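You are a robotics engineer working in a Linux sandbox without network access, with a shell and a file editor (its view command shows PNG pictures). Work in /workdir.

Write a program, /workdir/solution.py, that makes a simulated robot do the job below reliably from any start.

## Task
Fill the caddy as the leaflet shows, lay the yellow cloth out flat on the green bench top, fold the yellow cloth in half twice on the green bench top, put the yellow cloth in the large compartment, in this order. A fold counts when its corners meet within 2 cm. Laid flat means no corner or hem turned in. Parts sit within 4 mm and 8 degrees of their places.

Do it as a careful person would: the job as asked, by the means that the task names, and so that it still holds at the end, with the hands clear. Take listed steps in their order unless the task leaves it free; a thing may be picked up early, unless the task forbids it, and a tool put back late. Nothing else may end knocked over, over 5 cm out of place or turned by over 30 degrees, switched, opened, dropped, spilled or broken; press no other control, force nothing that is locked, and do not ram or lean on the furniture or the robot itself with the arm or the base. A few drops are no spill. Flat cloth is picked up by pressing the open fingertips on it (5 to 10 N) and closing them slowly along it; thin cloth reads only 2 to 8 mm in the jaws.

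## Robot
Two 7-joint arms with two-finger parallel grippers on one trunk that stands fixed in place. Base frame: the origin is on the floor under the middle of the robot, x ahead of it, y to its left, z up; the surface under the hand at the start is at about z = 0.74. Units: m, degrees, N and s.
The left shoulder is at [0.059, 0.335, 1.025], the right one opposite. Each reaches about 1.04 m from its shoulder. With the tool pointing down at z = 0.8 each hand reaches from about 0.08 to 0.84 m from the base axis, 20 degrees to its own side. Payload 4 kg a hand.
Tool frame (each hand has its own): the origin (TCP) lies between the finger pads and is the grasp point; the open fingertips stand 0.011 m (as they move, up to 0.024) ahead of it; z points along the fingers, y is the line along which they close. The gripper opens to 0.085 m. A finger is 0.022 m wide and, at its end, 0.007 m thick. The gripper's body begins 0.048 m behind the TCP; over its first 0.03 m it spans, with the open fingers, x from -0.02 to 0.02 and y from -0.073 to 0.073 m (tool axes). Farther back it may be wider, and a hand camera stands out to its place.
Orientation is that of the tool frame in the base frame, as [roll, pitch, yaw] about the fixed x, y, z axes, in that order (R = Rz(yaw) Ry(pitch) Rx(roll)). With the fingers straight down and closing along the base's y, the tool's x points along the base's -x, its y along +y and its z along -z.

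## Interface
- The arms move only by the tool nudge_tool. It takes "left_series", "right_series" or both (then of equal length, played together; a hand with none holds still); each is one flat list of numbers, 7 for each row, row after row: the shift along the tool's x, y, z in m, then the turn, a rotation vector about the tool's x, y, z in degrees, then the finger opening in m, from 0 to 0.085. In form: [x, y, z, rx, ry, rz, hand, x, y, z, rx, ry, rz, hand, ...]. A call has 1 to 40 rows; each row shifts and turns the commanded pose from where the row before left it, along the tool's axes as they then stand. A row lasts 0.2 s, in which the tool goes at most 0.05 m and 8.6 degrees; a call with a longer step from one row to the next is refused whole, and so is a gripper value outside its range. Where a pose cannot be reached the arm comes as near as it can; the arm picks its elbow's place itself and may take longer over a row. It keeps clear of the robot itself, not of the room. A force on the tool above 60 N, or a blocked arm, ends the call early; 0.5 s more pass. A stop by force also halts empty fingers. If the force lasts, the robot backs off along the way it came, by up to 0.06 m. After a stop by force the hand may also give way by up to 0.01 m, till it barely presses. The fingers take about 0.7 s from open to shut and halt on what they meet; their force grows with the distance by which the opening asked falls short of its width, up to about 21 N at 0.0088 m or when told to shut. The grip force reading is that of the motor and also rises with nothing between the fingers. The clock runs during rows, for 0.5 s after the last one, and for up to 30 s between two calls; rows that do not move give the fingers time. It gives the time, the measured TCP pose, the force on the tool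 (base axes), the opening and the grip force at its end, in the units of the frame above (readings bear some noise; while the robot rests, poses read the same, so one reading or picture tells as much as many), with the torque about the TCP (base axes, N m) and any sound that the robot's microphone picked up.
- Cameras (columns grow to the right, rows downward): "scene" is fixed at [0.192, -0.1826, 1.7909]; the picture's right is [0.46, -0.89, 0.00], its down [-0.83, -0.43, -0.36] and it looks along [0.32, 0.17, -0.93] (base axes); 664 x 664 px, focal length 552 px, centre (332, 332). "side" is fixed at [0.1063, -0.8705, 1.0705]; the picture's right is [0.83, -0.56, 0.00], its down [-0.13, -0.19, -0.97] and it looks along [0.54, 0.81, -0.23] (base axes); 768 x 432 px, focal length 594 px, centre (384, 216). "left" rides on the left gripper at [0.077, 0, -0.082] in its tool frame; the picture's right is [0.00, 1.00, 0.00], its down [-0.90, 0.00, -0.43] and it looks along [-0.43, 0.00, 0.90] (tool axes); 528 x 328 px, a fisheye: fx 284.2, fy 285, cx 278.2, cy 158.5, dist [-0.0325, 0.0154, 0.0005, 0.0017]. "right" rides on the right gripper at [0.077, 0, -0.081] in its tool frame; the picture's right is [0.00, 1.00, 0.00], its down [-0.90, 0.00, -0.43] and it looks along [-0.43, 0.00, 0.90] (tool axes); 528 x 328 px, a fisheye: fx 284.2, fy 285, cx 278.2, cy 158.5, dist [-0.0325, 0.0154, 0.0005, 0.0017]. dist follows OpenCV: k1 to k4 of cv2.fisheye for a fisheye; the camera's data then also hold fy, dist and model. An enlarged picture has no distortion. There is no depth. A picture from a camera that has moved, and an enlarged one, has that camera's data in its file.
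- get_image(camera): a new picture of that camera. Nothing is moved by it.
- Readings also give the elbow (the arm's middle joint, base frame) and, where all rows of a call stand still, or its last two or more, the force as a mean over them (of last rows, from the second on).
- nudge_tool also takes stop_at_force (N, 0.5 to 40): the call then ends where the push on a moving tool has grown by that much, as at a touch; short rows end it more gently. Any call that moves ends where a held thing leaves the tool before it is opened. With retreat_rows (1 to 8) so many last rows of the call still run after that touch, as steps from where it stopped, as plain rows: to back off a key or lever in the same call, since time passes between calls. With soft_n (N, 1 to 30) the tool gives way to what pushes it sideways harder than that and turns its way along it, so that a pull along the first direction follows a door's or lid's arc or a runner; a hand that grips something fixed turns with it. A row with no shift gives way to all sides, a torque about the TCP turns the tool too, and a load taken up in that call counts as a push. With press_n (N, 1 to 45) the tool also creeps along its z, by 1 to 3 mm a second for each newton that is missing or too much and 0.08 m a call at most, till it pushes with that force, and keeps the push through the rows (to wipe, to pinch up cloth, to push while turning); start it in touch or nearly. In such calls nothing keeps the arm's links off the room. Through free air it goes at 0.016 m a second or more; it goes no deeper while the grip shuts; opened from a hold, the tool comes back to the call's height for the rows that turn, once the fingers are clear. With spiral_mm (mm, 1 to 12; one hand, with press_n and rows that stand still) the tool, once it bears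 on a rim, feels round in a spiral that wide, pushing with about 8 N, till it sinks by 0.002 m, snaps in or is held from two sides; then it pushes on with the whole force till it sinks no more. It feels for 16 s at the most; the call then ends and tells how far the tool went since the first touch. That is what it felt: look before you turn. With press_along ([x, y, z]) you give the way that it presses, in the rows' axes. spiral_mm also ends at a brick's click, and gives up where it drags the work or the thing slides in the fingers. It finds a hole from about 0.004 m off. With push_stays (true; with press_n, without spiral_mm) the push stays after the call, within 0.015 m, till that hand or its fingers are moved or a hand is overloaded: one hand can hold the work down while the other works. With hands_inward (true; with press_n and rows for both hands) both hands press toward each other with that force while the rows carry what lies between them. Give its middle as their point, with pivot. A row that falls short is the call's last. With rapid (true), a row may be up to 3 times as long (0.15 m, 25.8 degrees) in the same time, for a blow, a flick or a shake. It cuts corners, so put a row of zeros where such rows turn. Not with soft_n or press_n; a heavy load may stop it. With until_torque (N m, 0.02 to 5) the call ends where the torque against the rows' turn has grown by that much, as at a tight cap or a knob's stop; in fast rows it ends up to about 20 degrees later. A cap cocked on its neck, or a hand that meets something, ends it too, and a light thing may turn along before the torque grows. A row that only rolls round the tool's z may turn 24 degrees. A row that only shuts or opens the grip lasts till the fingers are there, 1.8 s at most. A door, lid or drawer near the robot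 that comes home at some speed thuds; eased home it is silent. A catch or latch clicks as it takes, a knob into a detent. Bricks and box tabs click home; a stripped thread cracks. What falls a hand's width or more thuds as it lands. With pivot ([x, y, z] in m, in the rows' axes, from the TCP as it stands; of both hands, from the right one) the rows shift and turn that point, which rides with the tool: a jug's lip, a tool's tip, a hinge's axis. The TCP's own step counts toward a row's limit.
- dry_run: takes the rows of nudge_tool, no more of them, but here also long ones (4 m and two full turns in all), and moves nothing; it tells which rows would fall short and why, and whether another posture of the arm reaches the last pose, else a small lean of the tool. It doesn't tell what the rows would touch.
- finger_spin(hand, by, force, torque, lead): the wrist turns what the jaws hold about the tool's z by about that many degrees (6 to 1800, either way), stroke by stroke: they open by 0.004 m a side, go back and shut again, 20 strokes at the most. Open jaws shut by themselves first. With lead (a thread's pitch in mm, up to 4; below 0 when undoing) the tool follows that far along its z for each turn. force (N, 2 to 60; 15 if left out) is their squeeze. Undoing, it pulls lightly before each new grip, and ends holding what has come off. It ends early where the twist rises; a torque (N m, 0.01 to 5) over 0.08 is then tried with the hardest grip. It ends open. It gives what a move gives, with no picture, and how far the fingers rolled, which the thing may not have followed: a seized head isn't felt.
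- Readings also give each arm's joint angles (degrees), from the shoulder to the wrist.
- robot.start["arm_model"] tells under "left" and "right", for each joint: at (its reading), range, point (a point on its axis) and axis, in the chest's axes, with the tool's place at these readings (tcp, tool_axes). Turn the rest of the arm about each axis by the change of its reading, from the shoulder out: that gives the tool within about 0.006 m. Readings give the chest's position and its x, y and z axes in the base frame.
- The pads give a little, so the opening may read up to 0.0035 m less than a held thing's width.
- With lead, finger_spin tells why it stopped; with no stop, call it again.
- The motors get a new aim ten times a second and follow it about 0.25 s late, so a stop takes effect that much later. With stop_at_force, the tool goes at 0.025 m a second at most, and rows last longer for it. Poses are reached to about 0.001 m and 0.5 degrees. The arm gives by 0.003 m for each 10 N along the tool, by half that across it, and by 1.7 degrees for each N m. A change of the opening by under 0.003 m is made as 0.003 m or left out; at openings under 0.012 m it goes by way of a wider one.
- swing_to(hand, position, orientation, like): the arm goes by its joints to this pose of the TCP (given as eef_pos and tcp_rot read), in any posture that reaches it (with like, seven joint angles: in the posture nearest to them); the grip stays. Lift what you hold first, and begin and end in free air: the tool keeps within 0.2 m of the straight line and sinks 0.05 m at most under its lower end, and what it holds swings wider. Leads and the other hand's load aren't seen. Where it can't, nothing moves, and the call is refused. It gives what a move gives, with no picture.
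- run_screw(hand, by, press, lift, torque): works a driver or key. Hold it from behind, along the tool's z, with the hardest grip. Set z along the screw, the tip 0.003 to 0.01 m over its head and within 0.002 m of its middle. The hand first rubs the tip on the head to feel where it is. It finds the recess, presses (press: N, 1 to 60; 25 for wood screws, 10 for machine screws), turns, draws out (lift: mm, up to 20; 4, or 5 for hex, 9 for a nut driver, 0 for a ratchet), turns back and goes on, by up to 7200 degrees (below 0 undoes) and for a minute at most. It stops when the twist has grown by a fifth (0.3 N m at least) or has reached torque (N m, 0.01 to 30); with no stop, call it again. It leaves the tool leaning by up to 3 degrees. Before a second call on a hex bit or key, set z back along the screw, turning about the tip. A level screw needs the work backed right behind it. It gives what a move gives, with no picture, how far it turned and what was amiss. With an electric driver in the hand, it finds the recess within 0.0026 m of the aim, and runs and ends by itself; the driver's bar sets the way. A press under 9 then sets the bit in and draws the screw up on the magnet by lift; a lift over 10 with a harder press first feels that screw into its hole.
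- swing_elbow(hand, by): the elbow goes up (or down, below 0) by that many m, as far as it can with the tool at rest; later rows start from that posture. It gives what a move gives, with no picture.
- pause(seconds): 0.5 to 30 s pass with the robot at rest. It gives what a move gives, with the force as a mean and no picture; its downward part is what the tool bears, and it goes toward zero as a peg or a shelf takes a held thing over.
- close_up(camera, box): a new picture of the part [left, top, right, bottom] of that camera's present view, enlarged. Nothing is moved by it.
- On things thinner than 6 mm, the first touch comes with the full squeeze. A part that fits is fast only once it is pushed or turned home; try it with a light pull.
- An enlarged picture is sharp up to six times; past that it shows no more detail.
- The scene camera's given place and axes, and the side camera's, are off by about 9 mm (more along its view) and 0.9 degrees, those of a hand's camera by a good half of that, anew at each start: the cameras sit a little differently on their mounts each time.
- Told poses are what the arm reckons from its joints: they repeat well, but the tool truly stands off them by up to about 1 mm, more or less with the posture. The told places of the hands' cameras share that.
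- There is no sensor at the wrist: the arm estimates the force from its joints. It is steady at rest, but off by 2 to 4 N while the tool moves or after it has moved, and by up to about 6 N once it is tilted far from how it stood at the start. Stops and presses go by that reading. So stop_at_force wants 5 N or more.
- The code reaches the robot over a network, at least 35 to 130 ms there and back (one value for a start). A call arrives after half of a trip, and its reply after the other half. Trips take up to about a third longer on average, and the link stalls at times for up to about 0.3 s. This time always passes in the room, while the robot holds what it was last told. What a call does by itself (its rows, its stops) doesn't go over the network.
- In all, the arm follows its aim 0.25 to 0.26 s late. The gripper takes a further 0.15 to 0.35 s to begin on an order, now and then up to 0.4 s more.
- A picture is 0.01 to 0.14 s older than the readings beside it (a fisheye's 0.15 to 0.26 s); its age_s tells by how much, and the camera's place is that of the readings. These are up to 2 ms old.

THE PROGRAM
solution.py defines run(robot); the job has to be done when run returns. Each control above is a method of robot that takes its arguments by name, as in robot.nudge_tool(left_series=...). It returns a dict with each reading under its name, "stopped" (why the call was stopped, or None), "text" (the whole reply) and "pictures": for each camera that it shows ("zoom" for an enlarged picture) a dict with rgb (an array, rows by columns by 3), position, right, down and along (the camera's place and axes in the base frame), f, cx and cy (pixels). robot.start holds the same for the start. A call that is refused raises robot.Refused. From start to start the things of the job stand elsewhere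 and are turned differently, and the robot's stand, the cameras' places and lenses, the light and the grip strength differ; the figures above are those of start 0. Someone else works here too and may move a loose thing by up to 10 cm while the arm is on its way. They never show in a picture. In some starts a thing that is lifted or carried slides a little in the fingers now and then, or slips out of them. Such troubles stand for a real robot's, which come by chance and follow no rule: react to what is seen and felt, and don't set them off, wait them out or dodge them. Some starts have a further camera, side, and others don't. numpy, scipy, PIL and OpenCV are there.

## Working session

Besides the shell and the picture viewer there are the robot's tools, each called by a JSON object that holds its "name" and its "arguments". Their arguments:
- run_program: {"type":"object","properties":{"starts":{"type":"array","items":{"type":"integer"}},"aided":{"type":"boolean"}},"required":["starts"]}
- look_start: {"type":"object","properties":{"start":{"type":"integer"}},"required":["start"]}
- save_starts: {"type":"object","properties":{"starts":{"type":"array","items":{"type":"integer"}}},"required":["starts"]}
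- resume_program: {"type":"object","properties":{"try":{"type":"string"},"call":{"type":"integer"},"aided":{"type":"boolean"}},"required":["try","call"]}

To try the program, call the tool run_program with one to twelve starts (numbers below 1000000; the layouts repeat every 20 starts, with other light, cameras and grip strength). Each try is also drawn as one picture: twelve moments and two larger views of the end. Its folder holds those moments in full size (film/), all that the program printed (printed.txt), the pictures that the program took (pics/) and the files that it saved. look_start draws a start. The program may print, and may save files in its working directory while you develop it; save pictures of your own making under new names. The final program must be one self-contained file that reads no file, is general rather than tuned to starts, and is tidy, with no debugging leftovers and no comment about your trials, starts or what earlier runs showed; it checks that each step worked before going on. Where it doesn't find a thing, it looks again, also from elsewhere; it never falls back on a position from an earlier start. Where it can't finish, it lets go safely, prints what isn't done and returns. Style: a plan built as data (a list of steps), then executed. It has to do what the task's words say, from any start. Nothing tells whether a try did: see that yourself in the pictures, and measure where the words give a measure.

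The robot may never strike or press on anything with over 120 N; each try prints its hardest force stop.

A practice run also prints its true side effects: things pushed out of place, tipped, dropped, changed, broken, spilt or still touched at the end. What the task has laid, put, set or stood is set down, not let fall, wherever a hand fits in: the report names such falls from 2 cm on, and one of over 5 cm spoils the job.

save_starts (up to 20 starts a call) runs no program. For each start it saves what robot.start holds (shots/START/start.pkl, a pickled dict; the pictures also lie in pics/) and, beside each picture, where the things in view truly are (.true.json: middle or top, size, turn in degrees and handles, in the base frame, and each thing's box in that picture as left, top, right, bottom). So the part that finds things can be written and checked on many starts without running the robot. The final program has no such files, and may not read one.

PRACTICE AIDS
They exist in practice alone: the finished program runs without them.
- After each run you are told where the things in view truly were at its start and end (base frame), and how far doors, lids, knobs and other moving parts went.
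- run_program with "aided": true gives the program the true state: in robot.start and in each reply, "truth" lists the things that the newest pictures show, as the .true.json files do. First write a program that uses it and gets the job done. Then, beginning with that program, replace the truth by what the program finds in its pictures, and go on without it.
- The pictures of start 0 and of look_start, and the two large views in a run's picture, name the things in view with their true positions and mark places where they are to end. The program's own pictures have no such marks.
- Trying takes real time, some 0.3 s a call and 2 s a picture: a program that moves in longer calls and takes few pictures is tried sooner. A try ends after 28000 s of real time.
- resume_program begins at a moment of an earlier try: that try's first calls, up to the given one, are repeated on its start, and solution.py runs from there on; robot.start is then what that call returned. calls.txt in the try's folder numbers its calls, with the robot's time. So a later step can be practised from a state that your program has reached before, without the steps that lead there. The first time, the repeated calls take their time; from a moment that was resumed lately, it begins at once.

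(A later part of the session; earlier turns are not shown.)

```bash
cd /workdir/dev; cat src/40_things.py src/50_workplace.py
```

```text
# ---------------------------------------------------------------- the things of the job

def likeness(chart, colour, blur=0.0025):
    """How like a colour (red, blue, light) each cell is, from 0 to 1."""
    tones = np.minimum(np.dstack(chart.tones(blur / chart.cell)), (0.85, 1.0, 1.0))
    return np.exp(-0.5 * np.sum(((tones - colour) / (0.15, 0.11, 0.5)) ** 2, -1)) * chart.seen


def is_green(chart):
    return chart.seen & (chart.red < 0.13) & (np.abs(chart.blue) < 0.13)


def is_yellow(chart):
    """The cloth: deep yellow, with the paler sheen that borders on it."""
    deep = chart.opened(chart.seen & (chart.blue < -0.5) & (chart.red > 0.2), 0.005)
    return (chart.gaps(deep) < 0.008) & chart.seen & (chart.red > 0.2) & (chart.blue < -0.27) if deep.any() else deep


CADDY_SIZE = (0.22774, 0.34374)
CADDY_WALL = 0.00574
CADDY_FLOOR = BENCH + 0.006
CADDY_TOP = BENCH + 0.030
CADDY_WOOD = (0.51, -0.19, -0.1)
COMPARTMENT = (np.array([0.0, 0.0585]), (0.212, 0.210))


def wall_edges(inset):
    """The top edges of the caddy's walls, outer (inset 0) or inner, with the side on which the wall's top lies."""
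    x, y = np.multiply(CADDY_SIZE, 500) - inset * 1000
    z, turn = CADDY_TOP * 1000, 1 if inset else -1
    return edge_model([edge for s in (1, -1) for edge in (
        ((s * x, 10 - y, z), (s * x, y - 10, z), (s * turn, 0, 0), 40),
        ((10 - x, s * y, z), (x - 10, s * y, z), (0, s * turn, 0), 26))])


def spot_of(x):
    return Spot(x[:2], np.degrees(x[2]))


def shows_caddy(views, spot):
    """Whether the side walls and the end walls both show where they should, with the green bench beyond them."""
    points, tangents, inward = wall_edges(0.0)
    ends, seen, found = np.abs(tangents[:, 0]) > 0.5, 0, 0
    points, tangents, inward = spot.place(points), tangents @ spin(spot.yaw).T, inward @ spin(spot.yaw).T
    for view in views:
        pixels, _, steps = snap_to_edges(view, view.redness(0.5), points, tangents, inward, 2)
        beyond = view.green_at(points - 0.005 * inward) | view.green_at(at_height(points - 0.006 * inward, BENCH))
        seen = seen + view.sees(points)
        found = found + (view.sees(points) & beyond & (steps > 0.03) & (length(pixels - view.project(points)) < 1.2))
    return all(found[walls].sum() >= max(6, 0.4 * seen[walls].sum()) for walls in (ends, ~ends))


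def fit_caddy(views, spot, reaches=(8, 6, 3, 2)):
    """The caddy's place from the edges of its walls' tops, or None if they are not there."""
    x = np.array([*spot.xy, np.radians(spot.yaw)])
    for reach in reaches:
        model = wall_edges(0.0) if reach > 5 else np.hstack([wall_edges(0.0), wall_edges(CADDY_WALL)])
        spot, pairings = spot_of(x), []
        for view in views:
            image = view.redness(1.0 if reach > 5 else 0.5)
            tangents, inward = model[1:] @ spin(spot.yaw).T
            pixels, normals, steps = snap_to_edges(view, image, spot.place(model[0]), tangents, inward, reach)
            good = (steps > 0.03) & view.sees(spot.place(model[0]))
            pairings.append((view, model[0][good], pixels[good], normals[good], 1.0))
        x, _ = align(pairings, x, lambda x, view, points: view.project(spot_of(x).place(points)), reach)
    return spot_of(x) if shows_caddy(views, spot_of(x)) else None


def find_caddy(views, centre, reach, leaflet):
    """The caddy's Spot, turned so that its pockets lie toward -y, or None."""
    chart = Chart(views, CADDY_TOP, centre, reach, 0.004)
    wood = likeness(chart, CADDY_WOOD) * (leaflet.gap(chart.points) > 0)
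    score, spot = chart.best_fit(wood, is_green(chart), CADDY_SIZE, (0.004, 0.025), 3)
    spot = fit_caddy(views, spot) if score > 1.0 else None
    if spot is None:
        return None
    floor = Chart(views, CADDY_FLOOR, spot.xy, 0.21, 0.001)
    lines = cv2.GaussianBlur(floor.light, (0, 0), 4) - floor.light
    half = block(np.arange(-0.08, 0.081, 0.002), np.arange(-0.15, -0.07, 0.002), [0.0])
    ends = [replace(spot, yaw=spot.yaw + turn) for turn in (0, 180)]
    return max(ends, key=lambda end: np.abs(floor.read(lines, end.place(half))).mean())


def rounded(size, radius, z):
    """Points round a rectangle with rounded corners, at a height."""
    rays = np.array([toward(angle) for angle in np.arange(7.5, 360, 15)])
    return at_height(np.sign(rays) * (np.asarray(size) / 2 - radius) + radius * rays, z)


@dataclass(frozen=True, eq=False)
class Part:
    """A part as the leaflet shows it. Its outline is that of a `body` with clean edges and of rough `bristles`."""
    name: str
    size: tuple
    colour: tuple           # of its top
    underside: tuple        # the colour of its foot
    seat: tuple             # x, y and turn of its place in the caddy
    rim: float              # height of what it has to go between
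    tips: float             # height of the fingertips above its foot when it is held
    gauge: float            # the opening when it is held
    body: tuple             # length, width, corner radius, lower and upper height
    bristles: tuple = ()
    quarters: int = 0       # how many quarter turns it has fallen over
    doubt: float = 0.0      # how unsure the gauge is

    @property
    def round(self):
        return self.size[0] == self.size[1] and self.quarters != 1

    @property
    def shape(self):
        """Points of its convex outline, and the weight that each deserves in a fit."""
        solids = [(solid, weight) for solid, weight in ((self.body, 1.0), (self.bristles, 0.15)) if solid]
        rings = [(rounded(solid[:2], solid[2], z), weight) for solid, weight in solids for z in solid[3:]]
        points = np.vstack([ring for ring, _ in rings]) - UP * self.size[2 - self.quarters % 2] / 2
        points = points @ turn_matrix([-self.quarters * np.pi / 2, 0.0, 0.0]).T + UP * self.size[2] / 2
        return points, np.repeat([weight for _, weight in rings], 24)

    def fallen(self, quarters):
        """The part as it lies on its side (1), with its foot toward -y, or upside down (2)."""
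        size = (self.size[0], self.size[2], self.size[1]) if quarters == 1 else self.size
        return replace(self, size=size, tips=max(size[2] - 0.016, 0.001), gauge=size[1], quarters=quarters, doubt=0.004)

    def seat_in(self, caddy):
        return Spot(caddy.place(self.seat[:2]), caddy.yaw + self.seat[2])


WALNUT = (0.58, -0.05, -0.5)
DIVIDER = Part("divider", (0.214, 0.008, 0.036), (0.46, -0.01, -0.6), WALNUT, (0.0, -0.052, 0),
               0.024, 0.016, 0.008, (0.214, 0.008, 0.001, 0.001, 0.0355))
CREAM_BRUSH = Part("cream brush", (0.12, 0.035, 0.038), (0.41, -0.2, -0.4), WALNUT, (-0.030, -0.089, 0),
                   0.008, 0.026, 0.031, (0.12, 0.035, 0.008, 0.003, 0.012), (0.110, 0.029, 0.002, 0.036))
BLACK_BRUSH = replace(CREAM_BRUSH, name="black brush", colour=(0.39, 0.06, -1.6), seat=(-0.030, -0.140, 0))
DAUBER = Part("dauber", (0.036, 0.036, 0.036), (0.58, -0.21, -0.87), (0.5, -0.22, 0.1), (0.068, -0.089, 90),
              0.008, 0.022, 0.031, (0.036, 0.036, 0.018, 0.001, 0.012), (0.031, 0.031, 0.0155, 0.035))
TIN = Part("red tin", (0.036, 0.036, 0.024), (0.85, 0.1, -0.4), (0.29, 0.15, 0.1), (0.068, -0.140, 90),
           0.008, 0.012, 0.0355, (0.036, 0.036, 0.018, 0.014, 0.022))
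PARTS = (DIVIDER, CREAM_BRUSH, BLACK_BRUSH, DAUBER, TIN)


def silhouette(view, points, weights, placed):
    """Samples along a convex shape's outline in a view: points, placed tangents and weights."""
    pixels = view.project(placed)
    ring = cv2.convexHull(np.float32(pixels), returnPoints=False).ravel()
    rows = []
    for a, b in zip(ring, np.roll(ring, -1)):
        count = int(np.ceil(length(pixels[a] - pixels[b]) / 6))
        rows += [[*(points[a] + share * (points[b] - points[a])), *unit(placed[b] - placed[a]), min(weights[[a, b]])]
                 for share in (np.arange(count) + 0.5) / count]
    rows = np.array(rows)
    return rows[:, :3], rows[:, 3:6], rows[:, 6]


def fit_outline(view, part, guess, place, reaches, stiffness=0.0):
    """Fits `place(x, points)` of a part to its outline against the green bench; returns x and the share that fits."""
    image, x = 0.7 * view.redness(1.4), np.array(guess, float)
    shape, trust = part.shape
    for reach in reaches:
        points, tangents, weights = silhouette(view, shape, trust, place(x, shape))
        placed = place(x, points)
        inward = np.cross(tangents, placed - view.origin)
        inward = unit(inward * np.sum(inward * (place(x, shape).mean(0) - placed), -1)[:, None])
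        pixels, normals, steps = snap_to_edges(view, image, placed, tangents, inward, reach)
        seen = view.sees(placed)
        good = seen & (steps > 0.012)
        if good.sum() < 6:
            return x, 0.0
        pairing = (view, points[good], pixels[good], normals[good], weights[good] if reach < 8 else 1.0)
        x, misses = align([pairing], x, lambda x, view, points: view.project(place(x, points)), reach, stiffness)
    return x, np.sum(misses < 1.5) / seen.sum()


def fit_part(view, part, spot, reaches=(14, 8, 4, 3)):
    """The Spot of a part that stands on the bench near a guess, and the share of its outline that fits."""
    x, share = fit_outline(view, part, [*spot.xy, np.radians(spot.yaw)],
                           lambda x, points: spot_of(x).place(points) + BENCH * UP, reaches, (0, 0, 1.0))
    return spot_of(x), share


def make_out(view, part, guess):
    """How a part lies near a guess: (the part as it lies, its Spot, how well its outline and its colours fit)."""
    options = []
    for lie in (part, part.fallen(1)) + (() if part is DIVIDER else (part.fallen(2),)):
        chart = Chart([view], BENCH + lie.size[2] - 0.003, guess.xy, lie.size[0] / 2 + 0.03, 0.001)
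        faces = [(likeness(chart, colour, 0.0015), block(np.linspace(-0.2, 0.2, 7) * lie.size[0], [y * lie.size[1]], [0.0]))
                 for colour, y in zip((part.colour, part.colour, part.underside, part.underside)[lie.quarters:], (0.22, -0.33))]
        for turn in range(0, 360, 360 if lie.quarters != 1 else 30 if part.round else 180):
            spot, share = fit_part(view, lie, replace(guess, yaw=guess.yaw + turn), (24, 14, 8, 4, 3))
            spot = spot if share > 0.3 else replace(guess, yaw=guess.yaw + turn)
            options.append((lie, spot, share, np.mean([chart.read(like, spot.place(line)) for like, line in faces])))
    log('  make_out',[(o[0].quarters,round(o[1].yaw),round(o[2],2),round(float(o[3]),2)) for o in sorted(options,key=lambda o:-o[2]-2*o[3])[:4]])
    return max(options, key=lambda option: option[2] + 2 * option[3])


LEAFLET_TOP = BENCH + 0.27


class Patch:
    """A flat outline on the bench, which may be empty."""

    def __init__(self, chart, mask):
        self.chart, self.gaps = chart, chart.gaps(mask) - 1.0

    def gap(self, points):
        return self.chart.read(self.gaps, points) + 1.0

    def middle(self, otherwise):
        """The point that lies deepest in it."""
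        deepest = np.unravel_index(np.argmin(self.gaps), self.gaps.shape)
        return self.chart.points[deepest] if self.gaps[deepest] < -1.0 else otherwise


class Bench:
    """What is known of the bench top and of the things on it."""

    def __init__(self, views):
        chart = Chart(views, BENCH, (0.62, 0.0), np.array([0.55, 0.9]), 0.003)
        greens = chart.outlines(chart.opened(is_green(chart), 0.012))
        if not greens or area(greens[0]) < 0.2:
            raise Trouble("the green bench top is not in sight")
        self.top, self.size = bounding(np.vstack([line for line in greens if area(line) > 0.02]))
        self.reach = np.abs(spin(self.top.yaw)[:2, :2]) @ self.size / 2 + 0.02
        white = (chart.red > 0.15) & (chart.red < 0.45) & (chart.blue > 0.0) & (chart.light > -0.35)
        sheets = [line for line in chart.outlines(chart.opened(white & (self.inset(chart.points) > 0.015), 0.007))
                  if area(line) > 0.002]
        self.leaflet = Patch(chart, chart.filled(hull(np.vstack(sheets))) if sheets else np.zeros_like(white))
        self.caddy, self.cloth = None, None
        self.spots, self.seated = {}, []        # the parts that stand on the bench, and those that are in their places
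        self.update(views)

    def update(self, views, but=None):
        """Finds the caddy, the cloth and the loose parts, leaving out one, anew in views of the whole bench."""
        self.caddy = find_caddy(views, self.top.xy, self.reach, self.leaflet) if self.caddy is None else (
            fit_caddy(views, self.caddy) or find_caddy(views, self.top.xy, self.reach, self.leaflet))
        if self.caddy is None:
            raise Trouble("the caddy is not in sight")
        chart = Chart(views, BENCH + 0.01, self.top.xy, self.reach, 0.0025)
        self.cloth = Patch(chart, is_yellow(chart) & (self.inset(chart.points) > 0) & (self.leaflet.gap(chart.points) > 0.004))
        self.spots = {}
        for part in PARTS:
            if part is not but and part not in self.seated:
                if (spot := self.search(views, part, self.top.xy, self.reach, 0.0025)) is not None:
                    self.spots[part] = spot

    def inset(self, points):
        """How far points lie within the bench's edges."""
        return -self.top.gap(points, self.size)

    def left_end(self):
        """The middle of the bench's left end, as a Spot that points out."""
        turn = max((0, 90, 180, 270), key=lambda turn: toward(self.top.yaw + turn)[1])
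        return Spot(self.top.place(toward(turn) * self.size / 2), self.top.yaw + turn)

    def room(self, points, but=None):
        """The distance from points to the nearest thing, leaving out one part or the cloth."""
        gaps = [self.leaflet.gap(points), self.caddy.gap(points, CADDY_SIZE)]
        gaps += [spot.gap(points, part.size) for part, spot in self.spots.items() if part is not but]
        return np.min(gaps + ([] if but is self.cloth else [self.cloth.gap(points)]), axis=0)

    def height(self, points):
        """How high above the bench the known things stand at these points."""
        gap = self.caddy.gap(points, CADDY_SIZE)
        within = np.where(self.compartment_room(points) > 0, CADDY_FLOOR, CADDY_FLOOR + TIN.rim)
        heights = [np.where(gap < -CADDY_WALL - 0.002, within - BENCH, (gap < 0.002) * (CADDY_TOP - BENCH)),
                   0.012 * (self.cloth.gap(points) < 0)]
        heights += [(spot.gap(points, part.size) < 0.002) * part.size[2] for part, spot in self.spots.items()]
        heights += [(part.seat_in(self.caddy).gap(points, part.size) < 0.001) * (part.size[2] + CADDY_FLOOR - BENCH)
                    for part in self.seated]
        return np.max(heights, axis=0)

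    def compartment_room(self, points):
        """How far points lie within the large compartment."""
        return -replace(self.caddy, xy=self.caddy.place(COMPARTMENT[0])).gap(points, COMPARTMENT[1])

    def hand_room(self, pose):
        """How far a hand in this pose keeps from the leaflet, which leans back."""
        centres, radii = pose.pos + HAND_BALLS[:, :3] @ pose.axes.T, HAND_BALLS[:, 3]
        gaps = self.leaflet.gap(centres - np.outer(centres[:, 2] - BENCH, [0.35, 0.0, 0.0]))
        return float(np.min(np.maximum(gaps, centres[:, 2] - LEAFLET_TOP) - radii))

    def search(self, views, part, centre, reach, cell):
        """The Spot on the open bench top that looks most like a part, or None."""
        chart = Chart(views, BENCH + part.size[2] - 0.004, centre, reach, cell)
        like = likeness(chart, part.colour, 0.0025 if part.bristles else 0.001)
        like *= (self.inset(chart.points) > -0.02) & (self.leaflet.gap(chart.points) > 0) & ~is_yellow(chart)
        like *= self.caddy.gap(chart.points, CADDY_SIZE) > 0.002
        foreign = np.float32(~is_green(chart) & ~is_yellow(chart) & (self.inset(chart.points) > 0))
        core = np.maximum(np.subtract(part.size[:2], 0.01), 0.006)
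        step = 180 if part.round else 3 if part is DIVIDER else 10
        score, spot = chart.best_fit(like, -0.6 * np.maximum(like, 0.7 * foreign), core, (0.014, 0.026), step)
        return spot if score > 0.3 else None

    def strays(self, views, centre, reach, cell):
        """Outlines of what lies on the bench and is none of the known things, the largest first."""
        caddy = block(*(np.linspace(-0.5, 0.5, 5) * (side + 0.006) for side in CADDY_SIZE), (BENCH, CADDY_TOP + 0.002))
        lumps = [self.caddy.place(caddy)]
        lumps += [part.seat_in(self.caddy).place(1.1 * part.shape[0]) + CADDY_FLOOR * UP for part in self.seated]
        lumps += [spot.place(1.1 * part.shape[0]) + BENCH * UP for part, spot in self.spots.items()]
        for view in views:
            view.hide(lumps)
            pixels = np.dstack(np.meshgrid(*map(np.arange, view.clear.shape[::-1])))
            view.clear *= self.inset(view.on_level(pixels, BENCH)) > 0.012
        chart = Chart(views, BENCH + 0.02, centre, reach, cell)
        foreign = chart.seen & ~is_green(chart) & ~is_yellow(chart) & (self.leaflet.gap(chart.points) > 0.005)
        return [line for line in chart.outlines(chart.opened(foreign, 0.006)) if area(line) > 0.0002]
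# ---------------------------------------------------------------- the arms at the bench

CRUISE = BENCH + 0.13


class Workplace:
    """The arms, their cameras and what these have shown of the bench."""

    def __init__(self, robot):
        self.rig = Rig(robot)
        self.arms = list(self.rig.arms.values())
        self.eyes = {arm: Eye(self.rig, arm) for arm in self.arms}
        self.bench = None

    @staticmethod
    def stations(arm, shift=(0.0, 0.0)):
        """Poses from which an arm sees its half of the bench, the inner one first."""
        targets = [at_height(np.add((0.5, arm.sign * y), shift), BENCH) for y in (0.16, 0.5)]
        return [viewing_pose(target, 0.47, arm.sign * 90, -16) for target in targets]

    def reach(self, arm, pose, **options):
        """Takes an empty hand to a pose, by the joints where rows cannot get it there."""
        for _ in range(2):
            if any(map(arm.can_run, arm.routes(pose, CRUISE))):
                stopped = self.rig.travel(arm, pose, CRUISE, **options)
            elif (joints := arm.posture(pose, 3)) is None:
                raise Mishap(f"the {arm.side} arm does not reach {np.round(pose.pos, 3)}")
            else:
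                self.rig.go(arm, arm.raised(arm.aim, CRUISE), **options)
                stopped = self.rig.swing(arm, pose, joints)
            if not stopped and length(arm.pose.pos - pose.pos) < 0.01:
                return
            if stopped and not let_slip(stopped):
                break
        raise Mishap(f"the {arm.side} hand did not get to {np.round(pose.pos, 3)}")

    def park(self, arm):
        """Takes a hand out of the way and eases its arm's posture."""
        home = Pose(arm.around(arm.sign * 47, 0.40, 1.02), arm.sign * 110)
        if length(arm.aim.pos - home.pos) > 0.02:
            self.reach(arm, home, speed=0.24)
        if arm.strained:
            log('  relax',arm.side,np.degrees(arm.joints).round())
            self.rig.swing(arm, home, arm.posture(home))

    def withdraw(self, arm):
        """Opens the fingers a little and draws them back from what they held."""
        self.rig.grip({arm: arm.width + 0.007}, 2)
        self.rig.go(arm, arm.aim.shifted(-0.045 * arm.aim.axes[:, 2]), speed=0.12)

    def put_down(self):
        """Lowers whatever a hand still holds till it rests, and lets go of it."""
        for arm in self.arms:
            if arm.opening < 0.001 < arm.width:
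                low = arm.aim.at(min(arm.aim.pos[2], BENCH + 0.03))
                log('put down',arm.side,arm.width)
                self.rig.feel(arm, low, low.pos[2])
                self.withdraw(arm)

    def retire(self):
        """Lets go and parks both arms; one that the other holds up goes after it."""
        self.put_down()
        for arm in self.arms + self.arms:
            try:
                self.park(arm)
            except Mishap as mishap:
                print(f"parking: {mishap}")
                log('MISHAP parking',mishap)

    def get_ready(self):
        """Brings the arms into a known posture, calibrates their cameras and finds everything on the bench."""
        views = []
        for arm in self.arms:
            outer = self.stations(arm)[1]
            self.rig.swing(arm, outer, arm.posture(outer))
        for arm, eye in self.eyes.items():
            shots, fingers = [], []
            for pose in self.stations(arm):
                self.reach(arm, pose, opening=WIDE_OPEN, still=3)
                shots.append((eye.picture(), arm.pose, arm.width))
                fingers += eye.finger_pictures()
            eye.calibrate(fingers, [shot[0] for shot in shots])
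            views += [eye.view(*shot) for shot in shots]
        self.bench = Bench(views)
        for arm in self.arms:
            arm.room = self.bench.hand_room

    def survey(self, shift=(0.0, 0.0), but=None):
        """Looks over the whole bench again; returns the views."""
        views = []
        for arm, eye in self.eyes.items():
            self.park(self.rig.other(arm))
            for pose in self.stations(arm, shift):
                self.reach(arm, pose, opening=WIDE_OPEN, still=3, speed=0.24)
                views.append(eye.look(None))
        self.bench.update(views, but)
        return views

    def sight_caddy(self):
        """Measures anew where the caddy stands; returns a view of it."""
        caddy = self.bench.caddy
        arm = self.rig.left if caddy.xy[1] > 0.0 else self.rig.right
        heading = arm.sign * 100 + wrap(caddy.yaw - arm.sign * 100, 180)
        for _ in range(2):
            view = self.look_at(arm, at_height(self.bench.caddy.xy, CADDY_TOP), 0.4, heading, None)
            found = fit_caddy([view], self.bench.caddy)
            log('caddy',found and offc(found))
            if found is not None:
                self.bench.caddy = found
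                break
            self.survey()
        return view

    def viewpoint(self, arm, target, distance, heading):
        """A pose from which an arm sees a target from above, with about this heading, or None."""
        options = itertools.product((0, 30, -30, 60, -60, 90, -90, 135, -135, 180), (0, -15, 12, 24, 36))
        for turn, pitch in sorted(options, key=lambda option: abs(option[0]) / 6 + abs(option[1] + 5)):
            pose = viewing_pose(target, distance, heading + turn, pitch)
            if arm.posture(pose, 10) is not None:
                return pose
        return None

    def look_at(self, arm, target, distance, heading, box=MIDDLE_BOX):
        pose = self.viewpoint(arm, target, distance, heading)
        if pose is None:
            raise Trouble(f"the {arm.side} hand cannot get a view of {np.round(target, 2)}")
        self.park(self.rig.other(arm))
        if arm.strained:
            self.park(arm)
        self.reach(arm, pose, opening=WIDE_OPEN, still=3, speed=0.24)
        return self.eyes[arm].look(box)
```

```bash
cd /workdir/dev; cat src/70_sheet.py src/90_plan.py dbg.py
```

```text
# ---------------------------------------------------------------- the cloth as it is seen

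CLOTH_SIDE = 0.293
STEP = 0.001


@dataclass(frozen=True)
class Corner:
    """A bend of the outline; `trust` is the chance that it is one of the cloth's own corners."""
    index: int
    tip: np.ndarray
    inward: np.ndarray
    angle: float
    trust: float


@dataclass(frozen=True)
class Lack:
    """A point that the cloth should reach and does not, by `depth`; `inward` leads from it to the cloth.

    It is `ruffled` where shadows tell that what is turned in lies on top.
    """
    point: np.ndarray
    inward: np.ndarray
    depth: float
    ruffled: bool


class Sheet:
    """The cloth's outline, as points one STEP apart that run anticlockwise."""

    def __init__(self, chart, line):
        self.chart = chart
        line = ndimage.gaussian_filter1d(line, 1.2, axis=0, mode="wrap")
        line = line if np.sum(cross2(line, np.roll(line, -1, 0))) > 0 else line[::-1]
        run = np.concatenate([[0.0], np.cumsum(length(np.diff(line, axis=0)))])
        self.line = np.stack([np.interp(np.arange(0, run[-1], STEP), run, values) for values in line.T], -1)
        self.patch = Patch(chart, chart.filled(self.line))
        self.cover = area(self.line) / CLOTH_SIDE ** 2
        self.spot, self.size = bounding(self.line)
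        self.unseen = self.line[chart.read(chart.gaps(~chart.seen), self.line) < 0.003]
        self.corners = self.find_corners()

    def stretch(self, index, first, last):
        """The points from `first` to `last` metres along the outline, counted from an index."""
        steps = np.linspace(first, last, int(abs(last - first) / STEP) + 1) / STEP
        return self.line[(index + np.int32(np.round(steps))) % len(self.line)]

    def angles(self, reach):
        """The inner angle at each point, taken this far to both sides."""
        ahead, behind = (np.roll(self.line, way * int(reach / STEP), 0) - self.line for way in (-1, 1))
        return np.degrees(np.arctan2(cross2(ahead, behind), np.sum(ahead * behind, -1))) % 360

    def find_corners(self):
        angles = {reach: self.angles(reach / 1000) for reach in (4, 8, 9, 28, 45)}
        sharp = angles[9] + angles[28]
        peaks = np.flatnonzero((sharp == ndimage.minimum_filter1d(sharp, 41, mode="wrap")) & (angles[28] < 145))
        corners = []
        for index in peaks:
            sides = [self.stretch(index, way * 0.004, way * 0.03) for way in (1, -1)]
            inward = unit(sum(unit(side[-1] - side[0]) for side in sides))
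            tip = self.line[index] - 0.0015 * inward
            misshapen = (0.04 * max(angles[45][index] - 95, 0) + 0.04 * max(angles[4][index] - 95, 0)
                         + 0.145 * max(88 - angles[8][index], 0))
            trust = 1 / (1 + np.exp(misshapen + self.roundness(index, tip)))
            corners.append(Corner(index, tip, inward, angles[28][index], float(trust)))
        return corners

    @cached_property
    def shading(self):
        """The cloth's brightness and how steeply that changes, unmixed with what lies around it."""
        inner = np.float32(self.patch.gaps + 1.0 < -0.002)
        fine, coarse = (cv2.GaussianBlur(self.chart.light * inner, (0, 0), blur)
                        / (cv2.GaussianBlur(inner, (0, 0), blur) + 1e-3) for blur in (1.0, 2.0))
        return fine, np.hypot(*np.gradient(coarse))

    def near(self, point, radius, inset):
        """Points round a point that lie this far within the outline."""
        disc = block(*[np.arange(-radius, radius, 0.002)] * 2, [0.0])[:, :2]
        return point + disc[(length(disc) < radius) & (self.patch.gap(point + disc) < -inset)]

    def roundness(self, index, tip):
        """The log odds that a corner is made by a fold, which darkens and shines toward its edge, and not by two hems."""
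        (light, slope), chart = self.shading, self.chart
        shade, sheen = [], []
        for way in (1, -1):
            edge = self.stretch(index, way * 0.004, way * 0.026)
            inward = way * across(unit(edge[-1] - edge[0]))
            shade.append(abs(np.mean(chart.read(light, edge + 0.0025 * inward) - chart.read(light, edge + 0.007 * inward))))
            sheen.append(np.mean(chart.read(chart.blue, edge + 0.002 * inward) - chart.read(chart.blue, edge + 0.006 * inward)))
        near = self.near(tip, 0.036, 0.0025)
        wavy = np.sqrt(np.mean(chart.read(slope, near) ** 2)) if len(near) else 1.0
        return 7.0 + np.log([max(shade) + 0.01, max(*sheen, 0.0) + 0.02, wavy + 0.002]) @ (0.7, 1.36, 0.86)

    def straight(self, corner, way):
        """How far the outline runs on from a corner before it bends off."""
        points = self.stretch(corner.index, 0.0, way * 1.1 * CLOTH_SIDE)
        onward = np.sum(unit(points[35:-20] - points[0]) * unit(points[55:] - points[35:-20]), -1)
        return STEP * (45 + np.argmax(np.append(onward < 0.9, True)))

    def hem_point(self, corner, way, run):
        """A point of the hem this far from a corner, and the way into the cloth there."""
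        edge = self.stretch(corner.index, way * (run - 0.015), way * (run + 0.005))
        return edge[-6], way * across(unit(edge[-1] - edge[0]))

    def fitted(self, size):
        """The Spot of the rectangle of this size that holds the outline and follows most of it."""
        def misses(x):
            gaps = spot_of(x).gap(self.line[::3], size)
            return np.where(gaps > 0, 2 * gaps, gaps)
        start = [*self.spot.xy, np.radians(self.spot.yaw)]
        return spot_of(least_squares(misses, start, loss="soft_l1", f_scale=0.002, x_scale=0.01).x)

    def lacks(self, size):
        """Where the outline falls short of a rectangle's of this size, the worst place first."""
        tips = self.fitted(size).place(np.multiply(size, [(-0.5, -0.5), (0.5, -0.5), (0.5, 0.5), (-0.5, 0.5)]))
        sides = list(zip(tips, np.roll(tips, -1, 0)))
        points = np.vstack([np.linspace(start, end, 20, endpoint=False) for start, end in sides])
        inwards = [toward(bearing(end - start) + (90 if k else 45)) for start, end in sides for k in range(20)]
        depths, nearest = cKDTree(self.line).query(points)
        depths *= self.patch.gap(points) > 0
        lacks = []
        for k in np.argsort(-depths - 0.003 * (np.arange(80) % 20 == 0)):
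            if all(length(points[k] - lack.point) > 0.1 for lack in lacks):
                inward = unit(self.line[nearest[k]] - points[k] + 0.008 * inwards[k])
                near = self.near(self.line[nearest[k]], 0.04, 0.002)
                ruffled = len(near) > 0 and np.percentile(self.chart.read(self.shading[1], near), 97) > 0.016
                lacks.append(Lack(points[k], inward, float(depths[k]), ruffled))
        return lacks
# ---------------------------------------------------------------- the plan

class Job:
    """The robot at its bench, with the helpers that the steps of the plan call on."""

    def __init__(self, robot):
        self.place = Workplace(robot)

    @cached_property
    def filler(self):
        return Filler(self.place)

    @cached_property
    def folder(self):
        return Folder(self.place)


@dataclass(frozen=True)
class Step:
    name: str
    act: Callable
    goes: int = 1           # how often it is tried in a row


LAY_FLAT = Step("lay the cloth out flat", lambda job: job.folder.spread())
PLAN = [
    Step("look over the bench", lambda job: job.place.get_ready(), goes=2),
    *(Step(f"put the {part.name} in its place", lambda job, part=part: job.filler.fit(part)) for part in PARTS),
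    LAY_FLAT,
    Step("fold the cloth in half", lambda job: job.folder.fold_once(), goes=6),
    Step("fold the cloth in half again", lambda job: job.folder.fold_again(), goes=4),
    Step("put the cloth in the large compartment", lambda job: job.folder.stow(), goes=6),
    Step("take the hands clear", lambda job: job.place.retire()),
]
FRESH_STARTS = 3


def carry_out(job, step):
    for _ in range(step.goes):
        try:
            return step.act(job)
        except Mishap as mishap:
            print(f"{step.name}: {mishap}")
            log('MISHAP',step.name,mishap)
            job.place.retire()
    raise Trouble("it went amiss time and again")


def run(robot):
    robot=Spy(robot)
    job, index, fresh_starts = Job(robot), 0, 0
    try:
        while index < len(PLAN):
            try:
                log('STEP',PLAN[index].name,robot.n)
                carry_out(job, PLAN[index])
                index += 1
            except Spoilt as reason:
                print(f"{PLAN[index].name}: {reason}")
                log('SPOILT',reason)
                fresh_starts += 1
                if fresh_starts > FRESH_STARTS:
                    raise Trouble("the cloth came out wrong time and again") from reason
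                index = PLAN.index(LAY_FLAT)
        log('DONE')
    except (Trouble, robot.Refused) as trouble:
        log('TROUBLE',trouble)
        print(f"Stopped: {trouble}. Not done: " + "; ".join(step.name for step in PLAN[index:]))
        job.place.retire()
    except Exception:
        import traceback; log(traceback.format_exc())
    finally: save_shots()


# ---- development helpers
import pickle, time
np.set_printoptions(precision=4, suppress=True, linewidth=220)
SHOTS = []
LOG = open('log.txt', 'w')
def log(*a):
    print('[%.0f]' % LAST.get('clock', 0), *a, file=LOG, flush=True)
LAST = {}
CAP = 1400
class Spy:
    def __init__(s, robot):
        s.robot = robot; s.start = robot.start; s.Refused = robot.Refused; s.n = 0; s.verbose = False
        LAST.update(robot.start)
    def __getattr__(s, name):
        def f(**kw):
            r = getattr(s.robot, name)(**kw); s.n += 1
            LAST.update(r)
            if LAST['clock']>CAP: raise RuntimeError('time cap')
            if name in ('get_image', 'close_up'):
                SHOTS.append(dict(n=s.n, cam=kw['camera'], pic=list(r['pictures'].values())[0], truth=r.get('truth'),
                                  read={k: v for k, v in LAST.items() if k not in ('pictures', 'text', 'truth', 'arm_model')}))
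            if r.get('stopped') or any('sound' in k or 'heard' in k for k in r):
                if s.verbose or 'changed by as much' not in str(r.get('stopped')):
                    log('  !', s.n, name, str(r.get('stopped'))[:150], {k: v for k, v in r.items() if 'sound' in k or 'heard' in k})
            return r
        return f
def truth(name):
    for t in LAST.get('truth') or []:
        if name in t['name']: return t
def show(arm, tag=''):
    log(tag, arm.side, 'pos', arm.pose.pos, 'h %.1f' % arm.pose.heading, 'err', ((arm.pose.pos - arm.aim.pos) * 1000).round(1), 'F', arm.force, 'w', arm.width, 'q', np.degrees(arm.joints).round())
def save_shots():
    pickle.dump(SHOTS, open('shots.pkl', 'wb'))
NAMES={'divider':'divider','cream brush':'cream shoe brush','black brush':'black shoe brush','dauber':'round dauber','red tin':'red wax tin'}
def tr(p): return truth(NAMES[p.name])
def off(p,s):
    t=tr(p)
    return t and ((s.local(t['centre'])*1000).round(1).tolist(),0 if p.round else round(float(wrap(s.yaw-t['yaw'],180)),1))
def offc(s):
    t=truth('wooden caddy')
    return t and ((s.local(t['centre'])*1000).round(1).tolist(),round(float(wrap(s.yaw-t['yaw'])),2))
def inhand(g):
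    t=tr(g.part)
    return t and (((np.array(t['centre'])-g.arm.pose.pos)@g.arm.pose.axes-g.solid(np.array([0,0,g.part.size[2]/2])))*1000).round(1).tolist()+[t.get('tilt')]
def cloth(robot,tag,cam='scene'):
    if cam: robot.get_image(camera=cam)
    t=truth('cloth')
    if t is None: log(tag,'not seen'); return None
    c=np.array(t['own_corners']); d=[int(round(1000*length(c[i]-c[j]))) for i,j in ((0,1),(1,2),(2,3),(3,0),(0,2),(1,3))]
    log(tag,t['own_corners'],'open',t['lies_open'],'top',t['top_z'],'d',d)
    return c
def overhead(rig,arm,c,d=0.36,box=MIDDLE_BOX):
    for h in (20,60,100,0,140):
      for pitch in (0,10,20):
        p=viewing_pose(at_height(c,0.74),d,arm.sign*h,pitch)
        if arm.posture(p) is not None:
            rig.travel(arm,p,0.86,still=3,opening=0.085); rig.robot.close_up(camera=arm.side,box=list(box)); return
def variant():
    try:
        n=int(open('/workdir/dev/counter').read())
        try: open('/workdir/dev/counter','w').write(str(n+1))
        except Exception as e: log('no write',e)
        return n
    except Exception as e: log('no read',e); return 0
MOVES=[]; SHEETS=[]; CHANGES=[]
def note(f,s):
    t=truth('cloth'); c=np.array(t['own_corners']) if t else np.zeros((4,3))
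    log('SEE',len(SHEETS),'cover %.2f size %s lacks %s'%(s.cover,(s.size*1000).round(),[int(1000*l.depth) for l in s.lacks((CLOTH_SIDE,CLOTH_SIDE))[:4]]),'UNSEEN'*(len(s.unseen)>0),'| open',t and t['lies_open'],'top',t and t['top_z'],'d',*[int(round(1000*length(c[i]-c[j]))) for i,j in ((0,1),(1,2),(2,3),(3,0),(0,2),(1,3))])
    SHEETS.append(dict(n=len(SHOTS),call=f.rig.robot.n,line=s.line,corner=s.chart.corner,cell=s.chart.cell,tint=np.float16(s.chart.tint),seen=s.chart.seen,truth=t,corners=[(k.tip,k.inward,k.trust) for k in s.corners]))
def save_shots():
    pickle.dump(SHOTS, open('shots.pkl', 'wb')); pickle.dump((SHEETS,MOVES),open('sheets.pkl','wb')); pickle.dump(CHANGES,open('changes.pkl','wb'))
def prep(robot,key):
    """Workplace for a resumed run, cached under key"""
    import os
    f='/workdir/dev/cache/place_%s.pkl'%key; place=Workplace(robot)
    if os.path.exists(f):
        eyes,state=pickle.load(open(f,'rb'))
        for arm,eye in place.eyes.items(): eye.mount,eye.green=eyes[arm.side]
        def patch(d):
            p=Patch.__new__(Patch); p.chart=Chart.__new__(Chart); p.chart.__dict__.update(d[0]); p.gaps=d[1]; return p
        b=place.bench=Bench.__new__(Bench); b.size,b.reach=state['size'],state['reach']; b.top=Spot(*state['top']); b.caddy=Spot(*state['caddy'])
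        b.leaflet,b.cloth=patch(state['leaflet']),patch(state['cloth']); b.spots={}; b.seated=list(PARTS)
        for arm in place.arms: arm.room=b.hand_room
    else:
        place.get_ready(); b=place.bench; b.spots={}
        pickle.dump(({a.side:(e.mount,e.green) for a,e in place.eyes.items()},dict(size=b.size,reach=b.reach,top=(b.top.xy,b.top.yaw),caddy=(b.caddy.xy,b.caddy.yaw),leaflet=(b.leaflet.chart.__dict__,b.leaflet.gaps),cloth=(b.cloth.chart.__dict__,b.cloth.gaps))),open(f,'wb'))
    return place
def zs(robot,tag,cam='scene'):
    if cam: robot.get_image(camera=cam)
    t=truth('cloth'); c=np.array(t['own_corners'])
    log(tag,'z',[int(round((v[2]-BENCH)*1000)) for v in c],'d',*[int(round(1000*length(c[i]-c[j]))) for i,j in ((0,1),(1,2),(2,3),(3,0),(0,2),(1,3))],'open',t['lies_open'],'top',t['top_z'],'call',robot.n)
    return c
def exp(f):
    def run(robot):
        robot=Spy(robot)
        try: f(robot)
        except Exception:
            import traceback; log(traceback.format_exc())
        finally: save_shots()
    return run
def watch(place,arm,target,heading,dist=0.3,pitches=(62,55,48,40)):
    for pitch in pitches:
        for turn in (0,10,-10,20,-20,35,-35,50,-50):
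            p=viewing_pose(np.array(target),dist,heading+turn,pitch)
            if arm.posture(p) is not None and p.pos[2]>BENCH+0.04 and any(map(arm.can_run,arm.routes(p,CRUISE))):
                place.reach(arm,p,opening=0.085,still=2); log('watch',pitch,turn); return
    log('no watch')
def peek(place,arm,p,r=0.1):
    v=View({**CAMERA_AXES,'position':CAMERA_PLACE,'rgb':np.zeros((328,528,3)),'f':284,'cx':278,'cy':158,'model':'fisheye','dist':[-0.0325,0.0154,0.0005,0.0017]})
    q=(np.array(p)-arm.pose.pos)@arm.pose.axes; u=v.project(q); k=r*284/length(q-CAMERA_PLACE)
    place.rig.robot.close_up(camera=arm.side,box=[float(x) for x in np.clip((u[0]-k,u[1]-k*0.7,u[0]+k,u[1]+k*0.7),0,(528,328,528,328))])
```

```bash
cd /workdir/dev; cat fake.py | head -60; cat src/20_camera.py; sed -n 1,211p src/30_sight.py
```

```text
"""Offline: a Workplace with a kinematic fake robot, for the planner."""
from t_survey import *
import time,lib
def bench_of(i):
    f=f'/workdir/dev/cache/b{i}.pkl'
    if not os.path.exists(f):
        d=sorted(glob.glob(f'/workdir/runs/03[5678]_start{i}'))[-1]; _,S,eyes,views=load(d); b=Bench(views); b.spots={}
        os.makedirs('/workdir/dev/cache',exist_ok=True); pickle.dump(b,open(f,'wb'))
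    return pickle.load(open(f,'rb'))
class R:
    def __init__(s,i): s.start=pickle.load(open(f'/workdir/shots/{i}/start.pkl','rb'))
def place_of(i):
    p=Workplace(R(i)); p.bench=bench_of(i); p.bench.seated=[]
    for a in p.arms: a.room=p.bench.hand_room
    return p
# ---------------------------------------------------------------- cameras

class View:
    """A picture with its camera; `mount` corrects the told pose (shift and turn, in the camera's axes)."""

    def __init__(self, picture, mount=np.zeros(6)):
        self.picture = picture
        self.rgb = picture["rgb"]
        told = np.array([picture["right"], picture["down"], picture["along"]]).T
        left, _, right = np.linalg.svd(told)
        self.told_axes, self.told_origin = left @ right, np.array(picture["position"], float)
        self.focal = np.array([picture["f"], picture.get("fy", picture["f"])])
        self.centre = np.array([picture["cx"], picture["cy"]]) - 0.5
        self.fisheye = picture.get("dist") if picture.get("model") == "fisheye" else None
        self.remount(mount)

    def remount(self, mount):
        self.origin = self.told_origin + self.told_axes @ mount[:3]
        self.axes = self.told_axes @ turn_matrix(mount[3:])
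        return self

    def _stretch(self, angle):
        return 1 + sum(k * angle ** (2 * n + 2) for n, k in enumerate(self.fisheye))

    def project(self, points):
        local = (np.asarray(points) - self.origin) @ self.axes
        flat = local[..., :2] / np.maximum(local[..., 2:], 1e-3)
        if self.fisheye is not None:
            radius = length(flat)[..., None] + 1e-9
            angle = np.arctan(radius)
            flat = flat * angle * self._stretch(angle) / radius
        return flat * self.focal + self.centre

    def rays(self, pixels):
        flat = (np.asarray(pixels, float) - self.centre) / self.focal
        if self.fisheye is not None:
            radius = length(flat)[..., None] + 1e-9
            angle = radius
            for _ in range(5):
                angle = radius / self._stretch(angle)
            flat = flat * np.tan(angle) / radius
        return at_height(flat, 1.0) @ self.axes.T

    def on_level(self, pixels, z):
        rays = self.rays(pixels)
        return self.origin + rays * (z - self.origin[2]) / np.minimum(rays[..., 2:], -1e-3)

    def contains(self, pixels, border=3):
        size = np.array(self.rgb.shape[1::-1])
        return np.all((pixels >= border) & (pixels <= size - 1 - border), axis=-1)


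def sample(image, pixels):
    """Bilinear samples of an image at (column, row) positions."""
    flat = np.asarray(pixels, np.float32).reshape(-1, 2)
    padded = np.resize(flat, (-(-len(flat) // 512), 512, 2))
    values = cv2.remap(image, padded, None, cv2.INTER_LINEAR, borderMode=cv2.BORDER_CONSTANT)
    return values.reshape(-1, *image.shape[2:])[:len(flat)].reshape(np.shape(pixels)[:-1] + image.shape[2:])


def snap_to_edges(view, image, points, tangents, inward, reach):
    """Finds, near each model point, the step up of `image` toward `inward`.

    Returns the pixels found, the picture's normals there and the steepness of each step.
    """
    pixels = view.project(points)
    along = unit(view.project(points + 1e-3 * tangents) - pixels)
    normals = across(along)
    normals *= np.sign(np.sum(normals * (view.project(points + 1e-3 * inward) - pixels), -1))[:, None]
    offsets = np.arange(-np.ceil(reach) - 2, np.ceil(reach) + 2.1, 0.5)
    grid = pixels[:, None] + offsets[:, None] * normals[:, None]
    profiles = np.mean([sample(image, grid + slide * along[:, None]) for slide in (-2, -1, 0, 1, 2)], axis=0)
    slope = ndimage.gaussian_filter1d(profiles, 1.3, axis=1, order=1, mode="nearest")
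    peaks = (slope >= np.roll(slope, 1, 1)) & (slope >= np.roll(slope, -1, 1)) & (np.abs(offsets) <= reach)
    best = np.argmax(np.where(peaks, slope, 0) * np.exp(-0.5 * (offsets / reach) ** 2), axis=1)
    best = np.clip(best, 1, len(offsets) - 2)
    rows = np.arange(len(points))
    before, top, after = (slope[rows, best + k] for k in (-1, 0, 1))
    fine = np.clip(0.25 * (before - after) / np.minimum(before - 2 * top + after, -1e-9), -0.5, 0.5)
    seen = peaks[rows, best] & view.contains(grid[:, 0]) & view.contains(grid[:, -1])
    return pixels + (offsets[best] + fine)[:, None] * normals, normals, np.where(seen, 2 * top, 0.0)
def align(pairings, guess, moved, reach, stiffness=0.0):
    """Refines parameters so that model edges fall on the edges found.

    `pairings` holds (view, model points, pixels, normals, weights); `moved(x, view, points)` projects the model.
    Returns the parameters and how far each edge point is still off.
    """
    def misses(x):
        return np.concatenate([np.sum((moved(x, view, points) - pixels) * normals, -1) * weights
                               for view, points, pixels, normals, weights in pairings])

    result = least_squares(lambda x: np.concatenate([misses(x), (x - guess) * np.maximum(stiffness, 1e-3)]), guess,
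                           loss="cauchy", f_scale=max(0.4, reach / 6), x_scale=0.01, max_nfev=15)
    return result.x, np.abs(misses(result.x))


CAMERA_PLACE = np.array([0.077, 0.0, -0.081])
CAMERA_AXES = {"right": [0.0, 1.0, 0.0], "down": [-0.9028, 0.0, -0.4301], "along": [-0.4301, 0.0, 0.9028]}
MIDDLE_BOX = (130, 0, 426, 296)
FINGER_BOXES = {-1: (70, 180, 218, 328), 1: (338, 180, 486, 328)}
# Edges of the wide open finger pad on the tool's +y side: two ends in mm, the brighter side, samples.
PAD_EDGES = (
    ((10.89, 44.40, -24.32), (11.07, 44.31, 5.68), (0, 1, 0), 16),
    ((10.89, 49.54, -24.32), (11.01, 49.44, -4.32), (0, -1, 0), 10),
    ((10.88, 45.20, -25.88), (10.88, 48.20, -25.88), (0, 0, 1), 6),
    ((-11.11, 42.80, -24.18), (-10.94, 42.79, 4.82), (0, -1, 0), 16),
    ((-5.90, 42.50, 10.79), (6.10, 42.49, 10.71), (0, -1, 0), 8),
)


def edge_model(edges):
    """Points, tangents and brighter sides along straight edges that are given in mm."""
    rows = [(point / 1000, unit(np.subtract(end, start)), bright)
            for start, end, bright, count in edges for point in np.linspace(start, end, count)]
    return np.array(rows).transpose(1, 0, 2)


def find_mount(pictures):
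    """How a hand camera sits on its mount, from pictures [(side of the finger, picture)] of its own pads."""
    shots = []
    for side, picture in pictures:
        view = View({**picture, **CAMERA_AXES, "position": CAMERA_PLACE})
        shots.append((view, 16 * np.sqrt(view.rgb.astype(np.float32).mean(-1)), edge_model(PAD_EDGES) * [1, side, 1]))
    shifts = block(*(np.arange(-span, span, step) for span, step in ((0.012, 8e-4), (0.012, 8e-4), (0.022, 0.002))))
    scores = 0.0
    for view, image, (points, tangents, bright) in shots:
        soft, pixels = cv2.GaussianBlur(image, (0, 0), 2.5), view.project(points)
        normals = across(unit(view.project(points + 1e-3 * tangents) - pixels))
        normals *= 4 * np.sign(np.sum(normals * (view.project(points + 1e-3 * bright) - pixels), -1))[:, None]
        moved = view.project(points - (shifts @ view.axes.T)[:, None])
        scores = scores + np.clip(sample(soft, moved + normals) - sample(soft, moved - normals), -25, 25).sum(1)
    mount = np.concatenate([shifts[np.argmax(scores)], np.zeros(3)])
    for reach in (10, 6, 3, 2):
        pairings = []
        for view, image, model in shots:
            pixels, normals, steps = snap_to_edges(view.remount(mount), image, *model, reach)
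            pairings.append((view, model[0], pixels, normals, steps > 2))
        mount, _ = align(pairings, mount, lambda x, view, points: view.remount(x).project(points), reach, 20.0)
    return mount


def hand_blocks(opening):
    """Convex lumps, in the tool frame, that cover the fingers and the gripper's body."""
    half, tip = opening / 2, fingertip(opening)
    yield block((-0.032, 0.032), (-0.04, 0.04), (-0.075, -0.067))
    for mirror in ([1, 1, 1], [1, -1, 1]):
        pad = block((-0.012, 0.012), (half - 0.001, half + 0.008), (tip - 0.04, tip + 0.001))
        back = block((-0.012, 0.012), (half, half + 0.016), (tip - 0.045, tip - 0.009))
        knuckle = block((-0.015, 0.015), (half - 0.002, half + 0.034), (tip - 0.06, tip - 0.038))
        root = block((-0.02, 0.02), (0.002, 0.05), (-0.07,))
        yield from (np.vstack([pad, back]) * mirror, np.vstack([knuckle, root]) * mirror)


class HandView(View):
    """A hand camera's view: `tint` has its colours as shares of the bench's green, `clear` is 0 on the hand."""

    def __init__(self, picture, mount, green, pose, lumps):
        super().__init__({**picture, "position": pose.pos + pose.axes @ CAMERA_PLACE}, mount)
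        self.tint = (self.rgb + np.float32(4)) / green
        self.clear = np.ones(self.rgb.shape[:2], np.float32)
        self.hide(pose.pos + lump @ pose.axes.T for lump in lumps)

    def hide(self, lumps):
        """Blanks out convex lumps, each given by points on it."""
        for lump in lumps:
            cv2.fillConvexPoly(self.clear, cv2.convexHull(np.int32(np.round(self.project(lump)))), 0.0)

    def sees(self, points):
        pixels, ahead = self.project(points), unit(points - self.origin) @ self.axes[:, 2]
        return self.contains(pixels) & (sample(self.clear, pixels) > 0.99) & (ahead > 0.3)

    def redness(self, green_weight):
        return self.tint[..., 0] - green_weight * self.tint[..., 1]

    def green_at(self, points):
        tint = sample(self.tint, self.project(points))
        return tint[..., 0] < 1.16 * tint[..., 1]


class Eye:
    """A hand's camera."""

    def __init__(self, rig, arm):
        self.robot, self.arm = rig.robot, arm
        self.mount, self.green = np.zeros(6), None

    def picture(self, box=None):
        if box is None:
            return self.robot.get_image(camera=self.arm.side)["pictures"][self.arm.side]
        return self.robot.close_up(camera=self.arm.side, box=[float(v) for v in box])["pictures"]["zoom"]

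    def finger_pictures(self):
        return [(side, self.picture(box)) for side, box in FINGER_BOXES.items()]

    def calibrate(self, finger_pictures, bench_pictures):
        self.mount = find_mount(finger_pictures)
        colours = np.concatenate([cv2.blur(picture["rgb"], (3, 3)).reshape(-1, 3) for picture in bench_pictures])
        green = (colours[:, 1] > 1.1 * colours[:, 0]) & (colours[:, 1] > 1.05 * colours[:, 2]) & (colours[:, 1] > 40)
        if green.mean() < 0.03:
            raise Trouble("the green bench top is not in sight")
        self.green = np.median(colours[green], axis=0).astype(np.float32) + 4

    def view(self, picture, pose, opening, held=()):
        return HandView(picture, self.mount, self.green, pose, [*hand_blocks(opening), *held])

    def look(self, box=MIDDLE_BOX, held=()):
        return self.view(self.picture(box), self.arm.pose, self.arm.width, held)


def viewing_pose(target, distance, heading, pitch=0.0):
    """The pose in which the hand's camera has the target in the middle of the free part of its picture."""
    pose = Pose(np.zeros(3), heading, lean_toward(toward(heading), pitch))
    return pose.shifted(target - pose.axes @ (distance * unit([-0.3, 0.0, 0.95]) + CAMERA_PLACE))


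class Chart:
    """Views laid onto a level plane, each cell from the view that shows it best; columns run along x.

    `red` and `blue` are log ratios to green and `light` is the log brightness; all are zero on the bare bench.
    """

    def __init__(self, views, z, centre, reach, cell):
        self.cell, self.corner = cell, np.asarray(centre)[:2] - reach
        columns, rows = np.int32(np.broadcast_to(reach, 2) * 2 / cell) + 1
        self.points = self.corner + cell * np.dstack(np.meshgrid(np.arange(columns), np.arange(rows)))
        self.tint = np.ones((rows, columns, 3), np.float32)
        best, points = np.zeros((rows, columns)), at_height(self.points, z)
        for view in views:
            merit = unit(view.origin - points)[..., 2] * view.sees(points) * view.focal[0] ** 0.1
            soft = cv2.GaussianBlur(view.tint, (0, 0), max(0.5, 0.4 * cell * view.focal[0] / (view.origin[2] - z)))
            self.tint[merit > best] = sample(soft, view.project(points))[merit > best]
            best = np.maximum(best, merit)
        self.seen = best > 0
        self.red, self.blue, self.light = self.tones(0.7)

    def tones(self, blur, haze=1e-3):
        """Red, blue and light; a `haze` over the picture drowns the grain of its dark parts."""
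        red, green, blue = np.log(cv2.GaussianBlur(self.tint, (0, 0), blur) + haze).transpose(2, 0, 1)
        return red - green, blue - green, green

    def cells(self, points):
        return (np.asarray(points)[..., :2] - self.corner) / self.cell

    def read(self, layer, points):
        return sample(np.float32(layer), self.cells(points))

    def outlines(self, mask):
        """The outlines of a mask's patches in base coordinates, the largest first."""
        found, _ = cv2.findContours(np.uint8(mask), cv2.RETR_EXTERNAL, cv2.CHAIN_APPROX_NONE)
        return [self.corner + self.cell * line[:, 0] for line in sorted(found, key=cv2.contourArea, reverse=True)]

    def filled(self, outline):
        return cv2.fillPoly(np.zeros(self.seen.shape, np.uint8), [np.int32(np.round(self.cells(outline)))], 1) > 0

    def gaps(self, mask):
        """The distance from each cell to the mask, below zero inside it."""
        outside, inside = (cv2.distanceTransform(np.uint8(part), cv2.DIST_L2, 5) for part in (~mask, mask))
        return np.clip(outside - inside, -2000, 2000) * self.cell

    def opened(self, mask, width):
        size = int(width / self.cell) | 1
        disc = cv2.getStructuringElement(cv2.MORPH_ELLIPSE, (size, size))
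        return cv2.morphologyEx(np.uint8(mask), cv2.MORPH_OPEN, disc) > 0

    def best_fit(self, inside, around, size, margin, step):
        """The score and Spot of the rectangle with the most `inside` evidence in it and `around` evidence about it."""
        half = int((np.hypot(*size[:2]) / 2 + margin[1]) / self.cell) + 1
        offsets = self.cell * np.dstack(np.meshgrid(*[np.arange(-half, half + 1)] * 2))
        best = (-np.inf, None)
        for yaw in np.arange(0, 180, step):
            gap = Spot(np.zeros(2), yaw).gap(offsets, size)
            zones = ((inside, gap < 0), (around, (gap > margin[0]) & (gap < margin[1])))
            score = sum(cv2.filter2D(np.float32(evidence), -1, np.float32(zone / zone.sum()),
                                     borderType=cv2.BORDER_CONSTANT) for evidence, zone in zones)
            peak = np.unravel_index(np.argmax(score), score.shape)
            if score[peak] > best[0]:
                best = (float(score[peak]), Spot(self.points[peak], float(yaw)))
        return best


def bounding(outline):
    """The Spot of the least rectangle round an outline, turned along its length, and its size."""
    centre, size, yaw = cv2.minAreaRect(np.float32(outline))
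    return Spot(np.array(centre), yaw if size[0] >= size[1] else yaw + 90), np.array([max(size), min(size)])


def hull(points):
    return cv2.convexHull(np.float32(points))[:, 0].astype(float)


def area(outline):
    return cv2.contourArea(np.float32(outline))
```

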